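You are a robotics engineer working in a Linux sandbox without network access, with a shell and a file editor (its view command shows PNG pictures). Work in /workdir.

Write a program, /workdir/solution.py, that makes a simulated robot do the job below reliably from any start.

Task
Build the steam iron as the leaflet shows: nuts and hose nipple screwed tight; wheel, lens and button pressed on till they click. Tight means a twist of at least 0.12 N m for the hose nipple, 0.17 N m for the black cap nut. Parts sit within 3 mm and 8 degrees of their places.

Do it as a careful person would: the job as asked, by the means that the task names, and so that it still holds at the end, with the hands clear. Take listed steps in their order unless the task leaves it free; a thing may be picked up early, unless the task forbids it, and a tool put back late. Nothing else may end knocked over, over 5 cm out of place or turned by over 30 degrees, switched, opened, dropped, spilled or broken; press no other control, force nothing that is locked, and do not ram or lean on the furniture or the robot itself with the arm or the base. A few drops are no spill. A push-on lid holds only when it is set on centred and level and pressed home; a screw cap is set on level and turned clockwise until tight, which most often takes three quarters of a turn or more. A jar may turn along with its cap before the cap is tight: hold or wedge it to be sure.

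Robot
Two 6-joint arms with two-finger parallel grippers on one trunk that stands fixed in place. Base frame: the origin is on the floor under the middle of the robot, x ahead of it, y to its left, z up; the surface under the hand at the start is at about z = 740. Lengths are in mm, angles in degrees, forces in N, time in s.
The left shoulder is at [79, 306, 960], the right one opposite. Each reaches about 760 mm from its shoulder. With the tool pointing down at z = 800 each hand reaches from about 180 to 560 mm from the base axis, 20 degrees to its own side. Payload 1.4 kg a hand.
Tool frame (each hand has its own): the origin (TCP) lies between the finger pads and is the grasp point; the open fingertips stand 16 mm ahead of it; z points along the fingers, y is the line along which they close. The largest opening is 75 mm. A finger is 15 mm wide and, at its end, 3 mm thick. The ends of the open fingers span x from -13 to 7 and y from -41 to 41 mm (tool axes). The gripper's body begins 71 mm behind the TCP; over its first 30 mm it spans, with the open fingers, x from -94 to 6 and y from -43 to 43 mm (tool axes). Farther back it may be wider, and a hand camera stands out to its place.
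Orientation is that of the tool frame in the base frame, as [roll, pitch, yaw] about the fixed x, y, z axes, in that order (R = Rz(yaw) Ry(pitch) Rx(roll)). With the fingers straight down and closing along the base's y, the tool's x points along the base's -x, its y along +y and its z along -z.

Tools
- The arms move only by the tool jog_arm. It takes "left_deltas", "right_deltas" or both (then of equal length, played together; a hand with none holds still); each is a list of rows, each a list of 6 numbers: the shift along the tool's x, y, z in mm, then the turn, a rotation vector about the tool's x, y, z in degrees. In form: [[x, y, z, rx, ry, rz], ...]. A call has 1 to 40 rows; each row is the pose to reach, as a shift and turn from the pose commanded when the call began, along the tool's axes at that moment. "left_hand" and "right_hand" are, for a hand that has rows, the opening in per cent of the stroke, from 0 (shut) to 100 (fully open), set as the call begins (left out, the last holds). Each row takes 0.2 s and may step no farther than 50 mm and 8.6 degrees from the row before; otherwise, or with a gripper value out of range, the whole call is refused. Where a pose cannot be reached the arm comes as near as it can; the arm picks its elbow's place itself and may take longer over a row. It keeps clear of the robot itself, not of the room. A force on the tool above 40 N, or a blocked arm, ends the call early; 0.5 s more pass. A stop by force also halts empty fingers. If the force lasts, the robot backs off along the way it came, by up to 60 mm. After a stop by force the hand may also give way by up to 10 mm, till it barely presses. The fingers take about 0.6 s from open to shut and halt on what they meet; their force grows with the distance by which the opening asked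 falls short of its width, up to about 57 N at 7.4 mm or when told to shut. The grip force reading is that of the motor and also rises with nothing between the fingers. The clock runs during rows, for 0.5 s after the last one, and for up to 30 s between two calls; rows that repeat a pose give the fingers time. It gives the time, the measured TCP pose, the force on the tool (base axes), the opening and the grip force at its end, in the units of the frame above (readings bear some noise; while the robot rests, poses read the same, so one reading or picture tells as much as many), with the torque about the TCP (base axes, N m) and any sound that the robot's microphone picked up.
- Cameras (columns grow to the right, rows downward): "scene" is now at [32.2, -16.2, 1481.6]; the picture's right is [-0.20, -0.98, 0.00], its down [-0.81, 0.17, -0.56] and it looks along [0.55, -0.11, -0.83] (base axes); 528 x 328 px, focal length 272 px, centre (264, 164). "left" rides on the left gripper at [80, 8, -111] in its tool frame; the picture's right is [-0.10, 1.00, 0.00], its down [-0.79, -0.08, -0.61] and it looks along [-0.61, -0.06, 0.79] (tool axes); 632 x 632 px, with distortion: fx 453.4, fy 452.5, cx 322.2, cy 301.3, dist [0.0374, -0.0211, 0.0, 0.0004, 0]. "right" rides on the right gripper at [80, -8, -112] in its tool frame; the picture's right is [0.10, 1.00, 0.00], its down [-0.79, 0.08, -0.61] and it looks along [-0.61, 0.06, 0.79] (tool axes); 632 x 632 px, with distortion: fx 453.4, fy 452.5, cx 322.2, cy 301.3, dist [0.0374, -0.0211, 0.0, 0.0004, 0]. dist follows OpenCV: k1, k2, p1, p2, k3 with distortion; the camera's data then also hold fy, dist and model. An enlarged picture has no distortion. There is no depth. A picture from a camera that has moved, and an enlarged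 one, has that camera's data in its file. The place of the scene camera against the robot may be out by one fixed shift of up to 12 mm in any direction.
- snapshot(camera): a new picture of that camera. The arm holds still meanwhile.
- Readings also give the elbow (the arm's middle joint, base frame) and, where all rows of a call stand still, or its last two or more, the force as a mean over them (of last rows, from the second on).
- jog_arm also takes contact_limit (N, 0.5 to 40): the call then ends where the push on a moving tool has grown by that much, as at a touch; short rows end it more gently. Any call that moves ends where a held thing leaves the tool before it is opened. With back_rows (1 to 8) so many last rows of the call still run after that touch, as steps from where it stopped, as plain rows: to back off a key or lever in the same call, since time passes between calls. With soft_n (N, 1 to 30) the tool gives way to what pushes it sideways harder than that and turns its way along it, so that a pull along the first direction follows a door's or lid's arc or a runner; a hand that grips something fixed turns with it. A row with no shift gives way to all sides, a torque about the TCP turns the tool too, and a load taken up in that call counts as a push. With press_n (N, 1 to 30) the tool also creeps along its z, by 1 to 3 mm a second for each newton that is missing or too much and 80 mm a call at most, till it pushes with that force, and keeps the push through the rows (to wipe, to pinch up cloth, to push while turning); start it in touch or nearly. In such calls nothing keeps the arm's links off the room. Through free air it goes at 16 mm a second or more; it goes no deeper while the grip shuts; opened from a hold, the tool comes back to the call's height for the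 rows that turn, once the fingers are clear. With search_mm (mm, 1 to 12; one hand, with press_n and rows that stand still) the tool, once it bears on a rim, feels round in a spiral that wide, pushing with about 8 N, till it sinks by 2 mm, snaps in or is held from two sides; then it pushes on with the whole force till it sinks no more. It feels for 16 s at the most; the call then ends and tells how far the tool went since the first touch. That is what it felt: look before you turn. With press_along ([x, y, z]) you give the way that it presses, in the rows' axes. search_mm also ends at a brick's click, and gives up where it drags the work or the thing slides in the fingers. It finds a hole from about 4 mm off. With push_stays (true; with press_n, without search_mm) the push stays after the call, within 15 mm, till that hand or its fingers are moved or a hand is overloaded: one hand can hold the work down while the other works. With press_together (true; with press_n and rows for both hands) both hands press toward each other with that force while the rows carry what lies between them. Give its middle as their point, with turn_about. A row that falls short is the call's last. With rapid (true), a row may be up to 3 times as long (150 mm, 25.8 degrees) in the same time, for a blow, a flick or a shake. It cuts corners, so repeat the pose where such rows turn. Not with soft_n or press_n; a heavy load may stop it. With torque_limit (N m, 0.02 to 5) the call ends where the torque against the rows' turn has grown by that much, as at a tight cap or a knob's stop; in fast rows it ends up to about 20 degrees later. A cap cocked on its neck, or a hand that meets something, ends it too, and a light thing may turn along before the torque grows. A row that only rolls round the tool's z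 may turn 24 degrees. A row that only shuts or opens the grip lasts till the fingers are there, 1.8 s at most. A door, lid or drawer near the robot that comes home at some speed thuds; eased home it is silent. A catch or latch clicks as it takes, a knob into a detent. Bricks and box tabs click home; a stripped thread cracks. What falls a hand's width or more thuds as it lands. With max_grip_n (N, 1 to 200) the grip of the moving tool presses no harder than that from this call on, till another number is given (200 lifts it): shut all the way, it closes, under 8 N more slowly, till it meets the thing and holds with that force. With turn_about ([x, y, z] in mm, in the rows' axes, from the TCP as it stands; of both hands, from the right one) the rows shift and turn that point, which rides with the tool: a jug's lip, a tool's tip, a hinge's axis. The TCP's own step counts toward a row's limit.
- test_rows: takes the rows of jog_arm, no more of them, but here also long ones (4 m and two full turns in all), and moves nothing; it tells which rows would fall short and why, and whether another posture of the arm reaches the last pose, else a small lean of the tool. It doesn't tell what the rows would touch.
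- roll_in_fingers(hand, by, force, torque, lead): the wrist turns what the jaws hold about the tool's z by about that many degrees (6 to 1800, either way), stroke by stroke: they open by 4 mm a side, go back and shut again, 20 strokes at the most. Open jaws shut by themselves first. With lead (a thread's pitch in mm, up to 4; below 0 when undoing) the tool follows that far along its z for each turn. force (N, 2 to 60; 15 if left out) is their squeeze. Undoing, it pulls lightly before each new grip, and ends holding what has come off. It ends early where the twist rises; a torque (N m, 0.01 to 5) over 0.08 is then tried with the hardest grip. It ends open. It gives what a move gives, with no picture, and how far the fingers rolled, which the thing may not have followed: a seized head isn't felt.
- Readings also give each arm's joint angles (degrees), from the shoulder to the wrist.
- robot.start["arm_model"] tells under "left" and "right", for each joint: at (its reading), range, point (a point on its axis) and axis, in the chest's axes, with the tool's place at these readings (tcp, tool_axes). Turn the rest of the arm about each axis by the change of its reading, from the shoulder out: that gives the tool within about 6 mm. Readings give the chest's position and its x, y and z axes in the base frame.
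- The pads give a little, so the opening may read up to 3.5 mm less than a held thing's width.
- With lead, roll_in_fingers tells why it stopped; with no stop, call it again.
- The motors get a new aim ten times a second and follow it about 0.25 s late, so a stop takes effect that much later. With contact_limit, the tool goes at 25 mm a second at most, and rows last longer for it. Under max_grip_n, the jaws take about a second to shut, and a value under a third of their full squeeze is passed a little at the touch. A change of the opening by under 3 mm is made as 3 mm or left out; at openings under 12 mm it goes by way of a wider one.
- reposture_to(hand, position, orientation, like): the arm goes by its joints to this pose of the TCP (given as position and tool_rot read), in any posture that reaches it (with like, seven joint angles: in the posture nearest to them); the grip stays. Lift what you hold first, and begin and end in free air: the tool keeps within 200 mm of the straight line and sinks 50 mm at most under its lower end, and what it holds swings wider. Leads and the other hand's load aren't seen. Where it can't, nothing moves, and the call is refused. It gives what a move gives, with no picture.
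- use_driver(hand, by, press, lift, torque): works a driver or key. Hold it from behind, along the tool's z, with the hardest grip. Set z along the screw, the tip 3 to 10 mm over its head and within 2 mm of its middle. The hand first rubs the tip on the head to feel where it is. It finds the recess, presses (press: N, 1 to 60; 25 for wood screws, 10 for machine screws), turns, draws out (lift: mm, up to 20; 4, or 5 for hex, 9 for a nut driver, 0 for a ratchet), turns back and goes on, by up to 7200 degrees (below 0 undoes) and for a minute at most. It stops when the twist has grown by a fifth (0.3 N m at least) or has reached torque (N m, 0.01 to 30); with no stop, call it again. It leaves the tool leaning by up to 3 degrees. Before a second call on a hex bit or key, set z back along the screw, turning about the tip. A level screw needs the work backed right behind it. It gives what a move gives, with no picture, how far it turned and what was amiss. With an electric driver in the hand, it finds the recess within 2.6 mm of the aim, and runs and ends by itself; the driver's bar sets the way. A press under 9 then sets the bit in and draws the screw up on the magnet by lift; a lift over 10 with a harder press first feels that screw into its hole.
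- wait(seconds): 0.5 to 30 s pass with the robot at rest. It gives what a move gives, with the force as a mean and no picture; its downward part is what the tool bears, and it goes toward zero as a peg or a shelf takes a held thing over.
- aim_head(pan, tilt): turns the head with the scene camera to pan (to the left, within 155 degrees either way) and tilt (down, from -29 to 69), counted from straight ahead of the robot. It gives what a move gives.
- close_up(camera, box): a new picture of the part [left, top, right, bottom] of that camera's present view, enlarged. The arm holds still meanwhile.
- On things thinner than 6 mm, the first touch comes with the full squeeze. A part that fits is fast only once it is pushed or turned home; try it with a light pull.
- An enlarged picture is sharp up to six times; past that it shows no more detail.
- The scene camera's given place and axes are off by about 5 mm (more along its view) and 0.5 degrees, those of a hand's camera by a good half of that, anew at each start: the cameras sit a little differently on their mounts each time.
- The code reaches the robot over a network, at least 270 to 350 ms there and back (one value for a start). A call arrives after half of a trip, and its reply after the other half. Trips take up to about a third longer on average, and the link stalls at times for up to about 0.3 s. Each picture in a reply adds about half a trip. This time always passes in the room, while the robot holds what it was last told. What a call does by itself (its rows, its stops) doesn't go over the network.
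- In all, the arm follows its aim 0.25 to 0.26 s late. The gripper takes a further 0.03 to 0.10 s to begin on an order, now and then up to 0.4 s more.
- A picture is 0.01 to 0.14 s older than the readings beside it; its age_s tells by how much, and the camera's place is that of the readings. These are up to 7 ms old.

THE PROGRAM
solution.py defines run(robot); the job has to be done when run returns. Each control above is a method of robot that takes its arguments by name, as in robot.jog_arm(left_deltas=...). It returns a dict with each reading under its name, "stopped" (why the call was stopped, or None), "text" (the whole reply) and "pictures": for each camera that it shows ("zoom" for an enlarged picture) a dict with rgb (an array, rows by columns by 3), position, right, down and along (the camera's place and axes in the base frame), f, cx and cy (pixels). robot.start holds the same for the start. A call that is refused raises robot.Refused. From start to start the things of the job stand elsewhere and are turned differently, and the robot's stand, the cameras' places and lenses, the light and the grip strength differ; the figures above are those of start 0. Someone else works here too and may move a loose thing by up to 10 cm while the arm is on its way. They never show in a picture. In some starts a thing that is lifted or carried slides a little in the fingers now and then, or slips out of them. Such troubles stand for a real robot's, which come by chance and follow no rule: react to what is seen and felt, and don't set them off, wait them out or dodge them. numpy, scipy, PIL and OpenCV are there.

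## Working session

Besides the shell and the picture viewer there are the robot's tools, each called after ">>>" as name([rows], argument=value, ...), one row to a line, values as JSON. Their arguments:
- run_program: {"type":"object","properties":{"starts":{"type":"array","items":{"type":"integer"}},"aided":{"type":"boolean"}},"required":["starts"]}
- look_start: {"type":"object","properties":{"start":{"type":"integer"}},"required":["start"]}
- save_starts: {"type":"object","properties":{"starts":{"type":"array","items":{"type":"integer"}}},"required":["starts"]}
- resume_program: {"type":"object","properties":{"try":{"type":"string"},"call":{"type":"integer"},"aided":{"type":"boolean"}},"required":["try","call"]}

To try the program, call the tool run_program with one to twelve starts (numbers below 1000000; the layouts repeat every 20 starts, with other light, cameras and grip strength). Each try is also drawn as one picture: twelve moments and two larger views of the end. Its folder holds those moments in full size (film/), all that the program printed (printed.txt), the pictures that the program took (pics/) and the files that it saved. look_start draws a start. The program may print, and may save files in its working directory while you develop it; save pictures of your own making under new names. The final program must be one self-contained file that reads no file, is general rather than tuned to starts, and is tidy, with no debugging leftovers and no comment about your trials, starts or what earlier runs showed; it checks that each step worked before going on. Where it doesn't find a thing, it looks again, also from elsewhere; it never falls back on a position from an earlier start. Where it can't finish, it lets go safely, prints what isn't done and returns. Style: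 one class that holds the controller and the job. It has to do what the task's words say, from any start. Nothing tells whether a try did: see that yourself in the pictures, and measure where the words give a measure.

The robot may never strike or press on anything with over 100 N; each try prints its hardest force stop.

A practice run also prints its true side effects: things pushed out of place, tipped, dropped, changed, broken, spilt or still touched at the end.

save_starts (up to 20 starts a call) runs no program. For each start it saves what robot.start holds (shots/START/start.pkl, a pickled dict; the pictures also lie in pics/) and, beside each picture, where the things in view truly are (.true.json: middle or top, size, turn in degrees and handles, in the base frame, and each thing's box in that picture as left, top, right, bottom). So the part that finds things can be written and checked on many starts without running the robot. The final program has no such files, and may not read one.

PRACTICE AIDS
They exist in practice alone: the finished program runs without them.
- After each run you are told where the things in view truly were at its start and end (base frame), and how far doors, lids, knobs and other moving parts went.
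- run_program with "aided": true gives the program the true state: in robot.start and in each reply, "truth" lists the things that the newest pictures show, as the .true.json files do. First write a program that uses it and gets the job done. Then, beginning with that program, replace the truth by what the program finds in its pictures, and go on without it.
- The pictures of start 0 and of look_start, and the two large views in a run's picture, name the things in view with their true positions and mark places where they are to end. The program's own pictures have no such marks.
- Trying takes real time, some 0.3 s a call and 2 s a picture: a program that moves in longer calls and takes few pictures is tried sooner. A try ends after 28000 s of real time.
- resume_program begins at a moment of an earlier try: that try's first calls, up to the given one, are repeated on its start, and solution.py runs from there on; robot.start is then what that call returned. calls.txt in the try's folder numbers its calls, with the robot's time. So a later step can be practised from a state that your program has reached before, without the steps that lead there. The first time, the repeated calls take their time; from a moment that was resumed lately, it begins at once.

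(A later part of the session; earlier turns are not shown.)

View /tmp/a.png

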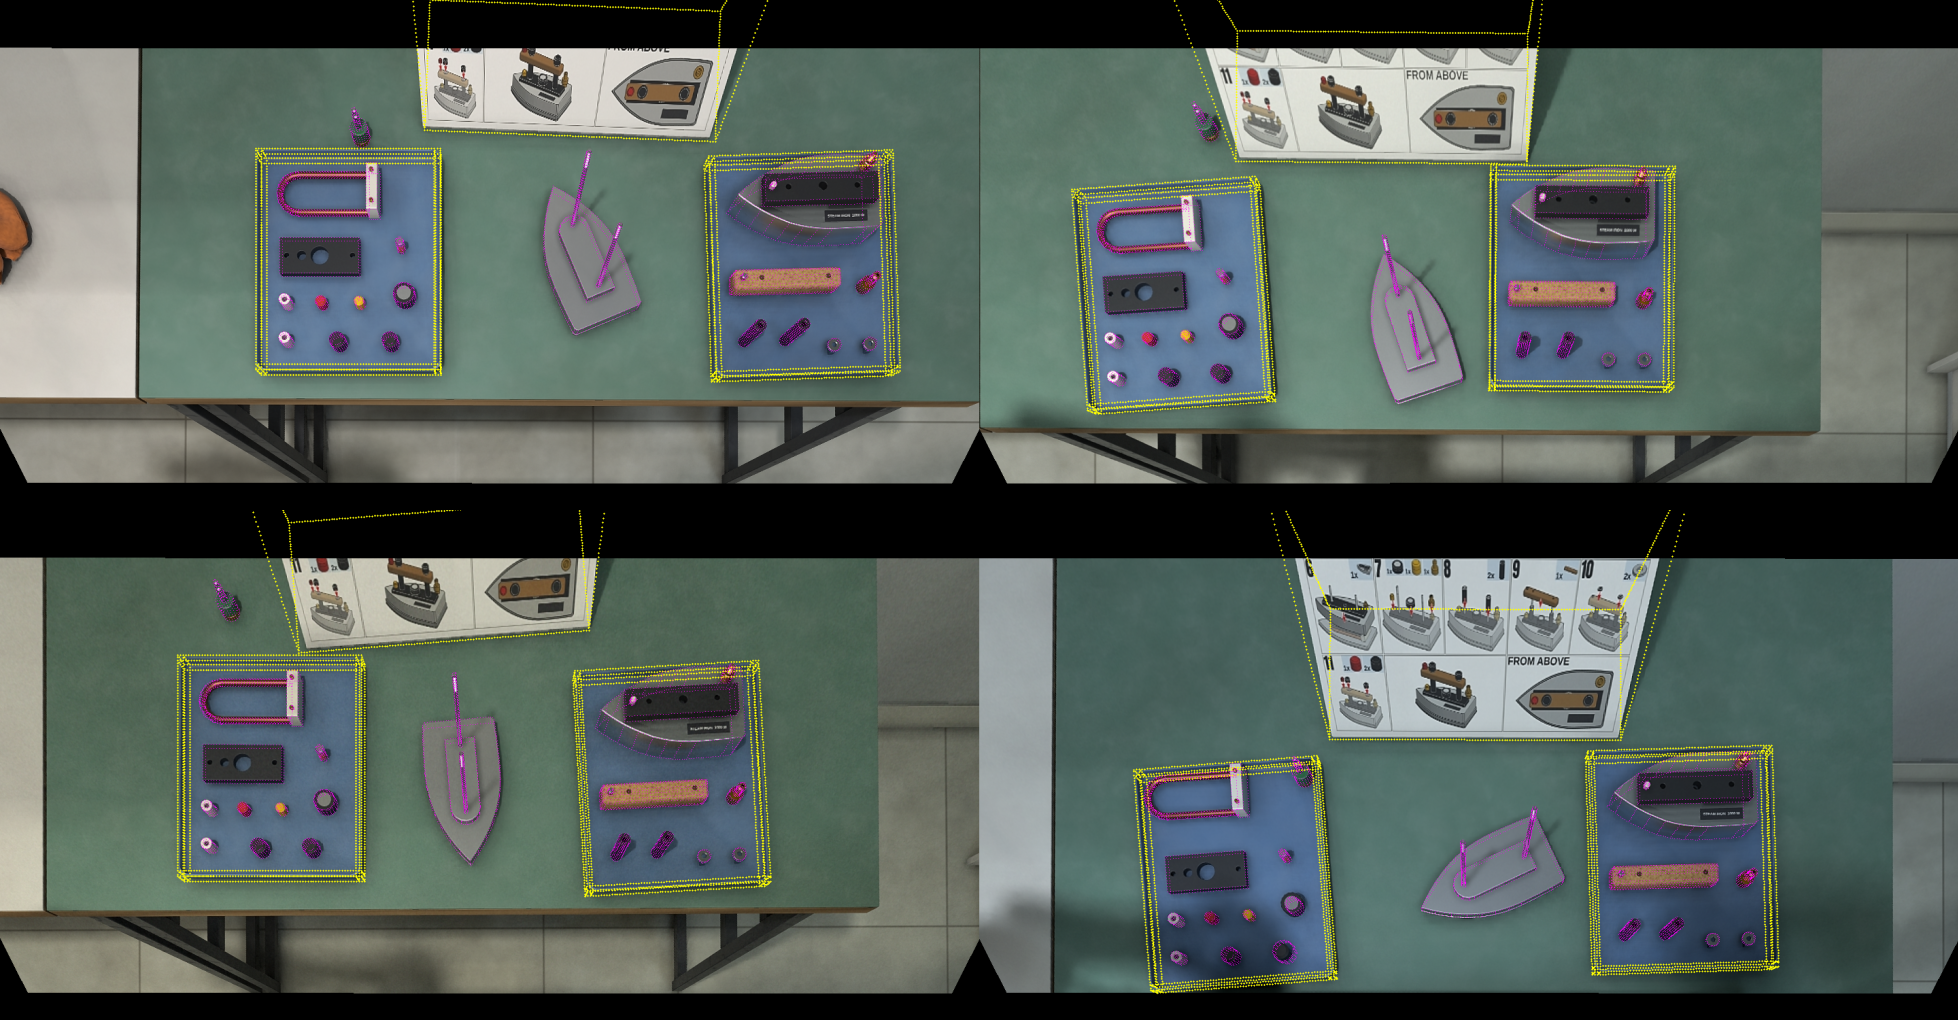

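```bash
cd /workdir && ls && wc -l src/*.py dev/*.py && cat src/a_geom.py
```

```text
dev
pics
runs
shots
solution.py
src
start0
  104 src/a_geom.py
   92 src/b_shapes.py
  224 src/c_vision.py
   29 src/d_gripper.py
   60 src/e_parts.py
  182 src/f_survey.py
   24 dev/cal_finger.py
   35 dev/cal_parts.py
   25 dev/cal_sole.py
   40 dev/calib.py
   28 dev/common.py
   45 dev/dims.py
   21 dev/finger.py
   36 dev/kin.py
   19 dev/lib.py
    6 dev/mk_maps.py
   11 dev/mont.py
   23 dev/rect.py
 1004 total
"""Builds the steam iron with two soft arms, guided by shape models that are fitted to camera pictures."""
import cv2
import numpy as np
from scipy.spatial import ConvexHull
from scipy.spatial.transform import Rotation

# ----------------------------------------------------------------------------- poses and arms (mm, radians)

SIDE = {'left': 1.0, 'right': -1.0}
UPPER_ARM, FOREARM, FOREARM_BEND, WRIST = 264.0, 252.24, np.radians(13.76), 74.0
HAND = np.array([43.7, 0.0, 166.2])
JOINT_LOW = np.radians([-140, -80, 16, -86, -80, -117])
JOINT_HIGH = np.radians([140, 116, 170, 86, 80, 117])
UP = np.array([0.0, 0.0, 1.0])


def turn(axis, angle):
    """Rotation matrix about the x, y or z axis (0, 1, 2)."""
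    i, j = (axis + 1) % 3, (axis + 2) % 3
    R = np.eye(3)
    R[i, i] = R[j, j] = np.cos(angle)
    R[j, i] = np.sin(angle)
    R[i, j] = -R[j, i]
    return R


def pose(p=(0, 0, 0), R=None):
    T = np.eye(4)
    T[:3, 3] = p
    if R is not None:
        T[:3, :3] = R
    return T


def level(p, yaw):
    return pose(p, turn(2, yaw))


def inverse(T):
    return pose(-T[:3, :3].T @ T[:3, 3], T[:3, :3].T)


def apply(T, points):
    return np.asarray(points, float) @ T[:3, :3].T + T[:3, 3]


def twist_pose(twist):
    return pose(twist[:3], Rotation.from_rotvec(twist[3:]).as_matrix())


def pose_twist(T):
    return np.r_[T[:3, 3], Rotation.from_matrix(T[:3, :3]).as_rotvec()]


def yaw_of(T):
    return np.arctan2(T[1, 0], T[0, 0])


def lean_of(T):
    return np.arccos(np.clip(T[2, 2], -1, 1))


def wrap(angle):
    return (angle + np.pi) % (2 * np.pi) - np.pi


def unit(v):
    return v / np.maximum(np.linalg.norm(v, axis=-1, keepdims=True), 1e-12)


def tool_pose(p, yaw, tilt=0.0):
    """Fingers down with the camera looking along yaw; tilt swings the fingertips that way."""
    return pose(p, turn(2, yaw) @ turn(1, np.pi - tilt))


def arm_base(hand):
    return np.array([60.0, 300.0 * SIDE[hand], 960.1])


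def bearing(hand, p):
    d = np.asarray(p)[:2] - arm_base(hand)[:2]
    return np.arctan2(d[1], d[0])


def forward(hand, q):
    links = np.array([UPPER_ARM, FOREARM, WRIST])
    pitch = np.array([q[1], q[1] + q[2] - FOREARM_BEND, q[1] + q[2] + q[3]])
    swing = turn(2, q[0])
    R = swing @ turn(1, pitch[2]) @ turn(0, q[4]) @ turn(2, q[5])
    return pose(arm_base(hand) + swing @ [20 + links @ np.sin(pitch), 0, links @ np.cos(pitch)] + R @ HAND, R)


def joints(hand, T):
    """Joint angles for a tool pose; the arm is taken as stretched where the pose lies too far."""
    p = T[:3, 3] - T[:3, :3] @ HAND - arm_base(hand)
    swing = np.arctan2(p[1], p[0])
    M = turn(2, -swing) @ T[:3, :3]
    pitch = np.arctan2(M[0, 2], M[2, 2]) % (2 * np.pi)
    r, z = np.hypot(p[0], p[1]) - 20 - WRIST * np.sin(pitch), p[2] - WRIST * np.cos(pitch)
    bend = np.arccos(np.clip((r * r + z * z - UPPER_ARM ** 2 - FOREARM ** 2) / (2 * UPPER_ARM * FOREARM), -1, 1))
    shoulder = np.arctan2(r, z) - np.arctan2(FOREARM * np.sin(bend), UPPER_ARM + FOREARM * np.cos(bend))
    elbow = bend + FOREARM_BEND
    return np.array([swing, shoulder, elbow, pitch - shoulder - elbow,
                     -np.arcsin(np.clip(M[1, 2], -1, 1)), np.arctan2(M[1, 0], M[1, 1])])
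```

```bash
cd /workdir && cat src/b_shapes.py src/c_vision.py src/d_gripper.py
```

```text
# ----------------------------------------------------------------------------- shapes

def line_samples(a, b):
    count = max(int(np.linalg.norm(b - a) / 0.7 + 0.37), 1)
    return a + np.outer((np.arange(count) + 0.5) / count, b - a), np.tile(unit(b - a), (count, 1))


def make_shape(points=(), directions=(), cones=(), hulls=()):
    """Edge samples, cone pieces (for contours), convex solids (for hiding and clearance) and points on their edges."""
    solids, skin = [], [np.zeros((0, 3))]
    for corners in hulls:
        hull = ConvexHull(corners)
        planes = np.unique(hull.equations.round(5), axis=0)
        centre = (np.min(corners, 0) + np.max(corners, 0)) / 2
        solids.append((planes[:, :3], planes[:, 3], centre, np.linalg.norm(corners - centre, axis=1).max()))
        for face, others, plane in zip(hull.simplices, hull.neighbors, hull.equations):
            for k in np.flatnonzero(hull.equations[others, :3] @ plane[:3] < 0.999):
                a, b = corners[np.delete(face, k)]
                skin.append(np.linspace(a, b, int(np.linalg.norm(b - a) / 4) + 2))
    skin = np.vstack(skin)
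    return {'points': np.reshape(points, (-1, 3)), 'directions': np.reshape(directions, (-1, 3)), 'cones': list(cones),
            'solids': solids, 'skin': skin[np.unique(np.round(skin / 3), axis=0, return_index=True)[1]], 'margin': 0.6}


def join(*shapes, margin=0.6):
    joined = {key: np.vstack([s[key] for s in shapes]) for key in ('points', 'directions', 'skin')}
    return dict(joined, margin=margin, **{key: [x for s in shapes for x in s[key]] for key in ('cones', 'solids')})


def wire(corners, closed=False):
    corners = np.asarray(corners, float)
    ends = np.roll(corners, -1, 0) if closed else corners[1:]
    lines = [line_samples(a, b) for a, b in zip(corners, ends)]
    return make_shape(*(np.vstack([line[k] for line in lines]) for k in (0, 1)))


def circle(r, z, count, x=0.0, y=0.0):
    angle = np.arange(count) * 2 * np.pi / count
    return np.c_[x + r * np.cos(angle), y + r * np.sin(angle), np.full(count, z)]


def ring(r, z, x=0.0, y=0.0):
    count = 24 + 12 * int(r / 1.9 + 0.37)
    return make_shape(circle(r, z, count, x, y), np.cross(UP, circle(1, 0, count)))


def lathe(profile, x=0.0, y=0.0, creases=None):
    """A turned piece from its (radius, height) profile; creases picks the corners that show as rings."""
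    rings = [ring(*profile[k], x, y) for k in (range(len(profile)) if creases is None else creases)]
    walls = [(a, b) for a, b in zip(profile, profile[1:]) if b[1] - a[1] > 0.3]
    return join(*rings, make_shape(cones=[(pose((x, y, 0)), a, b) for a, b in walls],
                                   hulls=[np.vstack([circle(*a, 20, x, y), circle(*b, 20, x, y)]) for a, b in walls]))


def rod(a, b, r):
    a, b = np.asarray(a, float), np.asarray(b, float)
    axis, length = unit(b - a), np.linalg.norm(b - a)
    T = pose(a, np.c_[UP, np.cross(axis, UP), axis])
    return make_shape(cones=[(T, (r, 0), (r, length))],
                      hulls=[apply(T, np.vstack([circle(r, 0, 12), circle(r, length, 12)]))])


def raised(outline, z):
    return np.c_[outline, np.full(len(outline), z)]


def mirrored(half):
    """A closed outline from its half with y >= 0."""
    return np.array(list(half) + [(x, -y) for x, y in half[::-1] if y > 0], float)


def slab(outline, z0, z1, foot=True, uprights=()):
    top, bottom = raised(outline, z1), raised(outline, z0)
    return join(wire(top, True), *([wire(bottom, True)] if foot else []),
                *(wire([bottom[k], top[k]]) for k in uprights), make_shape(hulls=[np.vstack([top, bottom])]))


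def block(x0, x1, half, z0, z1, foot=True):
    return slab(mirrored([(x0, half), (x1, half)]), z0, z1, foot, range(4))


def bar(x0, x1, half, height, radius):
    """A box with rounded edges, of which only the contours show."""
    low, high = np.array([x0, -half, 0]) + radius, np.array([x1, half, height]) - radius
    corners = np.array([(x, y, z) for z in (low[2], high[2])
                        for x, y in ((low[0], low[1]), (high[0], low[1]), (high[0], high[1]), (low[0], high[1]))])
    rods = [rod(corners[k], corners[k // 4 * 4 + (k + 1) % 4], radius) for k in range(8)]
    uprights = [lathe([(radius, low[2]), (radius, high[2])], x, y, ()) for x, y, _ in corners[:4]]
    ball = radius * unit(np.array([(x, y, z) for x in (-1, 0, 1) for y in (-1, 0, 1) for z in (-1, 0, 1)], float))
    return make_shape(cones=join(*rods, *uprights)['cones'], hulls=[(corners[:, None] + ball).reshape(-1, 3)])


# ----------------------------------------------------------------------------- fitting shapes to pictures

def world_pose(frames, name):
    """frames maps a name to (parent, pose in the parent); the base frame is None."""
    if name is None:
        return np.eye(4)
    parent, T = frames[name]
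    return world_pose(frames, parent) @ T


def lineage(frames, name):
    return [] if name is None else [name] + lineage(frames, frames[name][0])


def make_view(picture, frame):
    """An undistorted picture with its colour gradients; frame names its camera."""
    image = cv2.GaussianBlur(np.asarray(picture['rgb'], np.float32), (0, 0), 1.0)
    gx, gy = (cv2.Sobel(image, cv2.CV_32F, dx, 1 - dx, scale=1 / 8) for dx in (1, 0))
    noise = float(np.median(np.sqrt((gx * gx).sum(2))))
    return {'frame': frame, 'image': image, 'gx': gx, 'gy': gy, 'floor': max(3.0 * noise, 0.8),
            'f': np.array([picture['f'], picture.get('fy', picture['f'])]),
            'centre': np.array([picture['cx'], picture['cy']]) - 0.5}


def project(view, camera, points):
    local = (np.asarray(points, float) - camera[:3, 3]) @ camera[:3, :3]
    return view['centre'] + view['f'] * local[..., :2] / np.maximum(local[..., 2:], 1e-3), local


def sample(image, uv):
    return cv2.remap(image, uv[..., 0].astype(np.float32), uv[..., 1].astype(np.float32), cv2.INTER_LINEAR,
                     borderMode=cv2.BORDER_REPLICATE)


def outline_of(shape, eye):
    """Points and directions of a shape's creases and of its contours as seen from eye."""
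    points, directions = [shape['points']], [shape['directions']]
    for T, (r0, z0), (r1, z1) in shape['cones']:
        e = (eye - T[:3, 3]) @ T[:3, :3]
        cosine = (r0 + (r1 - r0) / (z1 - z0) * (e[2] - z0)) / max(np.hypot(e[0], e[1]), 1e-6)
        if abs(cosine) < 1:
            for angle in np.arctan2(e[1], e[0]) + np.array([-1, 1]) * np.arccos(cosine):
                c, s = np.cos(angle), np.sin(angle)
                p, d = line_samples(*apply(T, [(r0 * c, r0 * s, z0), (r1 * c, r1 * s, z1)]))
                points.append(p)
                directions.append(d)
    return np.vstack(points), np.vstack(directions)


def blocked(shape, eye, points, margin):
    """Which points lie behind one of the shape's convex solids, these grown by margin."""
    hidden = np.zeros(len(points), bool)
    rays = points - eye
    for normals, offsets, centre, radius in shape['solids']:
        along = np.clip(rays @ (centre - eye) / (rays * rays).sum(1), 0, 1)
        near = np.flatnonzero(~hidden & (np.linalg.norm(eye + along[:, None] * rays - centre, axis=1) < radius + margin))
        if len(near):
            slope = rays[near] @ normals.T
            t = (margin - offsets - normals @ eye) / np.where(np.abs(slope) < 1e-9, 1e-9, slope)
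            hidden[near] = np.where(slope < 0, t, 0).max(1).clip(0) < np.where(slope >= 0, t, 1).min(1).clip(None, 1)
    return hidden


def hidden_points(frames, shapes, eye, points, own=None):
    """Which world points the bodies hide from eye; what may shift against own hides a little more."""
    hidden = np.zeros(len(points), bool)
    for name, shape in shapes.items():
        back = inverse(world_pose(frames, name))
        together = own is not None and lineage(frames, name)[-1] == lineage(frames, own)[-1]
        margin = -0.15 if together else shape['margin']
        hidden[~hidden] = blocked(shape, apply(back, eye), apply(back, points[~hidden]), margin)
    return hidden


def model_edges(frames, shapes, view, name, spacing=5.0):
    """The visible edge samples of a body, thinned out: their indices, points and directions in its own frame."""
    camera, T = world_pose(frames, view['frame']), world_pose(frames, name)
    points, directions = outline_of(shapes[name], apply(inverse(T), camera[:3, 3]))
    uv, local = project(view, camera, apply(T, points))
    height, width = view['image'].shape[:2]
    keep = np.flatnonzero((local[:, 2] > 20) & (uv > 4).all(1) & (uv < [width - 5, height - 5]).all(1))
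    keep = keep[~hidden_points(frames, shapes, camera[:3, 3], apply(T, points[keep]), name)]
    step = project(view, camera, apply(T, points[keep] + 0.1 * directions[keep]))[0] - uv[keep]
    travelled = np.cumsum(np.minimum(np.linalg.norm(np.diff(uv[keep], axis=0, prepend=0), axis=1), spacing))
    first = np.diff(travelled // spacing, prepend=-1) > 0
    keep = keep[first & (np.linalg.norm(step, axis=1) * local[keep, 2] > 0.03 * view['f'][0])]
    return keep, points[keep], directions[keep]


def edge_geometry(frames, view, name, points, directions):
    """Pixels, pixel normals, world points and the pixel shift along the normal for each mm that a point moves."""
    camera, T = world_pose(frames, view['frame']), world_pose(frames, name)
    world = apply(T, points)
    uv, local = project(view, camera, world)
    tangent = unit(project(view, camera, apply(T, points + 0.1 * directions))[0] - uv)
    normal = np.c_[-tangent[:, 1], tangent[:, 0]]
    scaled = normal * view['f'] / local[:, 2:]
    lever = np.c_[scaled, -(scaled * local[:, :2]).sum(1) / local[:, 2]] @ camera[:3, :3].T
    return uv, normal, world, lever


def edge_candidates(view, uv, normal, reach):
    """Offsets along each normal at which the picture has an edge of that direction, and how clear it is (0 to 1)."""
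    steps = np.arange(-reach - 1.0, reach + 2.0)
    tangent = np.c_[normal[:, 1], -normal[:, 0]]
    line = uv[:, None] + steps[None, :, None] * normal[:, None]
    gx, gy = (sum(sample(view[g], line + k * tangent[:, None]) for k in (-1.5, 0, 1.5)) / 3 for g in ('gx', 'gy'))
    across, along = (np.linalg.norm(gx * v[:, None, None, 0] + gy * v[:, None, None, 1], axis=2)
                     for v in (normal, tangent))
    before, here, after = across[:, :-2], across[:, 1:-1], across[:, 2:]
    peak = (here > before) & (here >= after) & (here > view['floor']) & (along[:, 1:-1] < 0.5 * here)
    offsets = steps[1:-1] + np.where(peak, 0.5 * (before - after) / np.minimum(before - 2 * here + after, -1e-6), 0)
    return offsets, peak * (here - view['floor']) / (here + 2.0 * view['floor'])


def edge_maps(view):
    """Half-size maps of how clear an edge is, for eight directions of its normal."""
    if 'maps' not in view:
        gx, gy = (cv2.resize(view[g], None, fx=0.5, fy=0.5, interpolation=cv2.INTER_AREA) for g in ('gx', 'gy'))
        xx, xy, yy = (gx * gx).sum(2), (gx * gy).sum(2), (gy * gy).sum(2)
        strength = np.sqrt(xx + yy)
        clear = np.clip(strength - 0.7 * view['floor'], 0, None) / (strength + 2.0 * view['floor'])
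        direction = np.arctan2(2 * xy, xx - yy)
        maps = [clear * np.clip(np.cos(direction - k * np.pi / 4), 0, 1) ** 4 for k in range(8)]
        view['maps'] = [cv2.GaussianBlur(m, (0, 0), 0.8) - 0.7 * cv2.GaussianBlur(m, (0, 0), 4.0) for m in maps]
    return view['maps']


def best_shift(view, uv, normal, reach, spins=(0.0,)):
    """The shift and spin in the picture that lays the samples best on edges; gives the pixels moved so."""
    r = int(reach / 2) + 1
    pad = 2 * r + 40
    maps = [np.pad(m, pad) for m in edge_maps(view)]
    stride = len(uv) // 400 + 1
    middle, best = uv.mean(0), (-np.inf, uv)
    distance = np.hypot(*np.mgrid[-r:r + 1, -r:r + 1]) / r
    for spin in spins:
        moved = middle + (uv - middle) @ turn(2, spin)[:2, :2].T
        bins = np.round((np.arctan2(normal[:, 1], normal[:, 0]) + spin) * 8 / np.pi).astype(int) % 8
        score = np.zeros((2 * r + 1, 2 * r + 1), np.float32)
        for k, (u, v) in zip(bins[::stride], np.round((moved[::stride] - 0.5) / 2).astype(int) + pad):
            score += maps[k][v - r:v + r + 1, u - r:u + r + 1]
        score *= 1 - 0.2 * distance ** 2
        v, u = np.unravel_index(score.argmax(), score.shape)
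        if score[v, u] > best[0]:
            best = (score[v, u], moved + 2.0 * np.array([u - r, v - r]))
    return best[1]


def edge_jacobian(frames, free, view, name, world, lever):
    """How the samples move along their normals with the twists of the free frames."""
    J = np.zeros((len(world), 6 * len(free)))
    for k, frame in enumerate(free):
        sign = (frame in lineage(frames, name)) - (frame in lineage(frames, view['frame']))
        if sign:
            T = world_pose(frames, frame)
            J[:, 6 * k:6 * k + 6] = sign * np.c_[lever @ T[:3, :3], np.cross(world - T[:3, 3], lever) @ T[:3, :3]]
    return J


def fit(frames, shapes, sights, free, searches=(), blur=3.0):
    """Moves the free frames so that the bodies' edges lie on those of the pictures.

    sights lists (view, body); free maps a frame to the six spreads (mm, radians) of its present pose;
    searches lists (view, bodies, reach in pixels, spins) that are first matched as a whole.
    Gives the new frames, the share and number of samples on an edge for each sight, and the covariance.
    """
    start, frames = frames, dict(frames)
    spread = np.concatenate([np.asarray(s, float) for s in free.values()])
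    state = np.zeros(len(spread))

    def solve(rows):
        H, g = np.diag(1 / spread ** 2), -state / spread ** 2
        for J, target, weight in rows:
            H = H + J.T @ (J * weight[:, None])
            g = g + J.T @ (target * weight)
        return np.linalg.solve(H, g), H

    def advance(step):
        state[:] += step
        for k, frame in enumerate(free):
            frames[frame] = (start[frame][0], start[frame][1] @ twist_pose(state[6 * k:6 * k + 6]))

    def linearise(view, name, edges):
        uv, normal, world, lever = edge_geometry(frames, view, name, *edges[1:])
        return uv, normal, edge_jacobian(frames, free, view, name, world, lever), np.linalg.norm(lever, axis=1)

    goals = []
    for view, names, reach, spins in searches:
        seen = [(name, model_edges(frames, shapes, view, name)) for name in names]
        lines = [linearise(view, name, edges) for name, edges in seen]
        if sum(len(line[0]) for line in lines) > 8:
            moved = best_shift(view, *(np.vstack([line[k] for line in lines]) for k in (0, 1)), reach, spins)
            pieces = np.split(moved, np.cumsum([len(line[0]) for line in lines]))
            goals += [(view, name, edges, goal) for (name, edges), goal in zip(seen, pieces)]
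    for _ in range(2 if goals else 0):
        rows = []
        for view, name, edges, goal in goals:
            uv, normal, J, _ = linearise(view, name, edges)
            rows.append((J, ((goal - uv) * normal).sum(1), np.full(len(uv), 0.02)))
        advance(solve(rows)[0])

    for widths in ((2 * blur, 1.5 * blur, blur), (blur, blur, 2.0), (2.0, 1.4, 1.1, 1.1)):
        found = []
        for view, name in sights:
            uv, normal, J, scale = linearise(view, name, model_edges(frames, shapes, view, name))
            offsets, clarity = edge_candidates(view, uv, normal, int(2.5 * widths[0]) + 2) if len(uv) else (J, J)
            found.append((J, offsets, clarity, scale))
        step = np.zeros(len(state))
        for width in widths:
            rows, support = [], []
            for J, offsets, clarity, scale in found:
                width2 = width ** 2 + (0.08 * scale[:, None]) ** 2
                match = clarity * np.exp(-0.5 * (offsets - (J @ step)[:, None]) ** 2 / width2)
                total = match.sum(1)
                share = total / (total + 0.12)
                target = (match * offsets).sum(1) / np.maximum(total, 1e-9)
                rows.append((J, target, share / (4 * (0.1 * width ** 2 + (0.1 * scale) ** 2))))
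                support.append((float(share.mean()) if len(share) else 0.0, len(share)))
            step, H = solve(rows)
        advance(step)
    return frames, support, np.linalg.inv(H)


# ----------------------------------------------------------------------------- the gripper (tool frame)

def finger_outline(width):
    """The contours of both fingers as their own camera sees them."""
    fingers = []
    for s in (1, -1):
        outer = [(6.5, s * (width / 2 + y), z) for y, z in ((22.2, -48), (14.7, -30), (7.2, -12), (5.1, 0), (2.5, 14.5))]
        inner = [(x, s * width / 2, z) for x, z in ((6.5, 14.5), (-4.5, 15.5), (-14, 6), (-22, -5), (-30, -18), (-39, -32))]
        fingers.append(wire(outer + inner))
    return join(*fingers)


def cuboid(xs, ys, zs):
    return np.array([(x, y, z) for x in xs for y in ys for z in zs], float)


def gripper_shape(hand, width, with_camera=False):
    """The solids of fingers, carriage, body and wrist; the camera on its stalk is left out of its own view."""
    sections = ((15.5, -5, 2.5), (0, -18, 5.2), (-12, -26, 7.3), (-50, -56, 23), (-66, -94, 23))
    hulls = [np.vstack([cuboid((x, 6.5), (s * width / 2, s * (width / 2 + y)), (z,)) for z, x, y in pair])
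             for s in (1, -1) for pair in zip(sections, sections[1:])]
    hulls += [cuboid((-94, 6.5), (-width / 2 - 10, width / 2 + 10), (-63, -75)), cuboid((-94, 6.5), (-44, 44), (-71, -101)),
              np.vstack([circle(35, z, 10, -HAND[0]) for z in (-101, -270)])]
    if with_camera:
        y = 8 * SIDE[hand]
        hulls += [cuboid((-15, 85), (y - 10, y + 10), (-112, -140)), cuboid((67, 108), (y - 17, y + 17), (-100, -142))]
    return dict(make_shape(hulls=hulls), margin=1.0)
```

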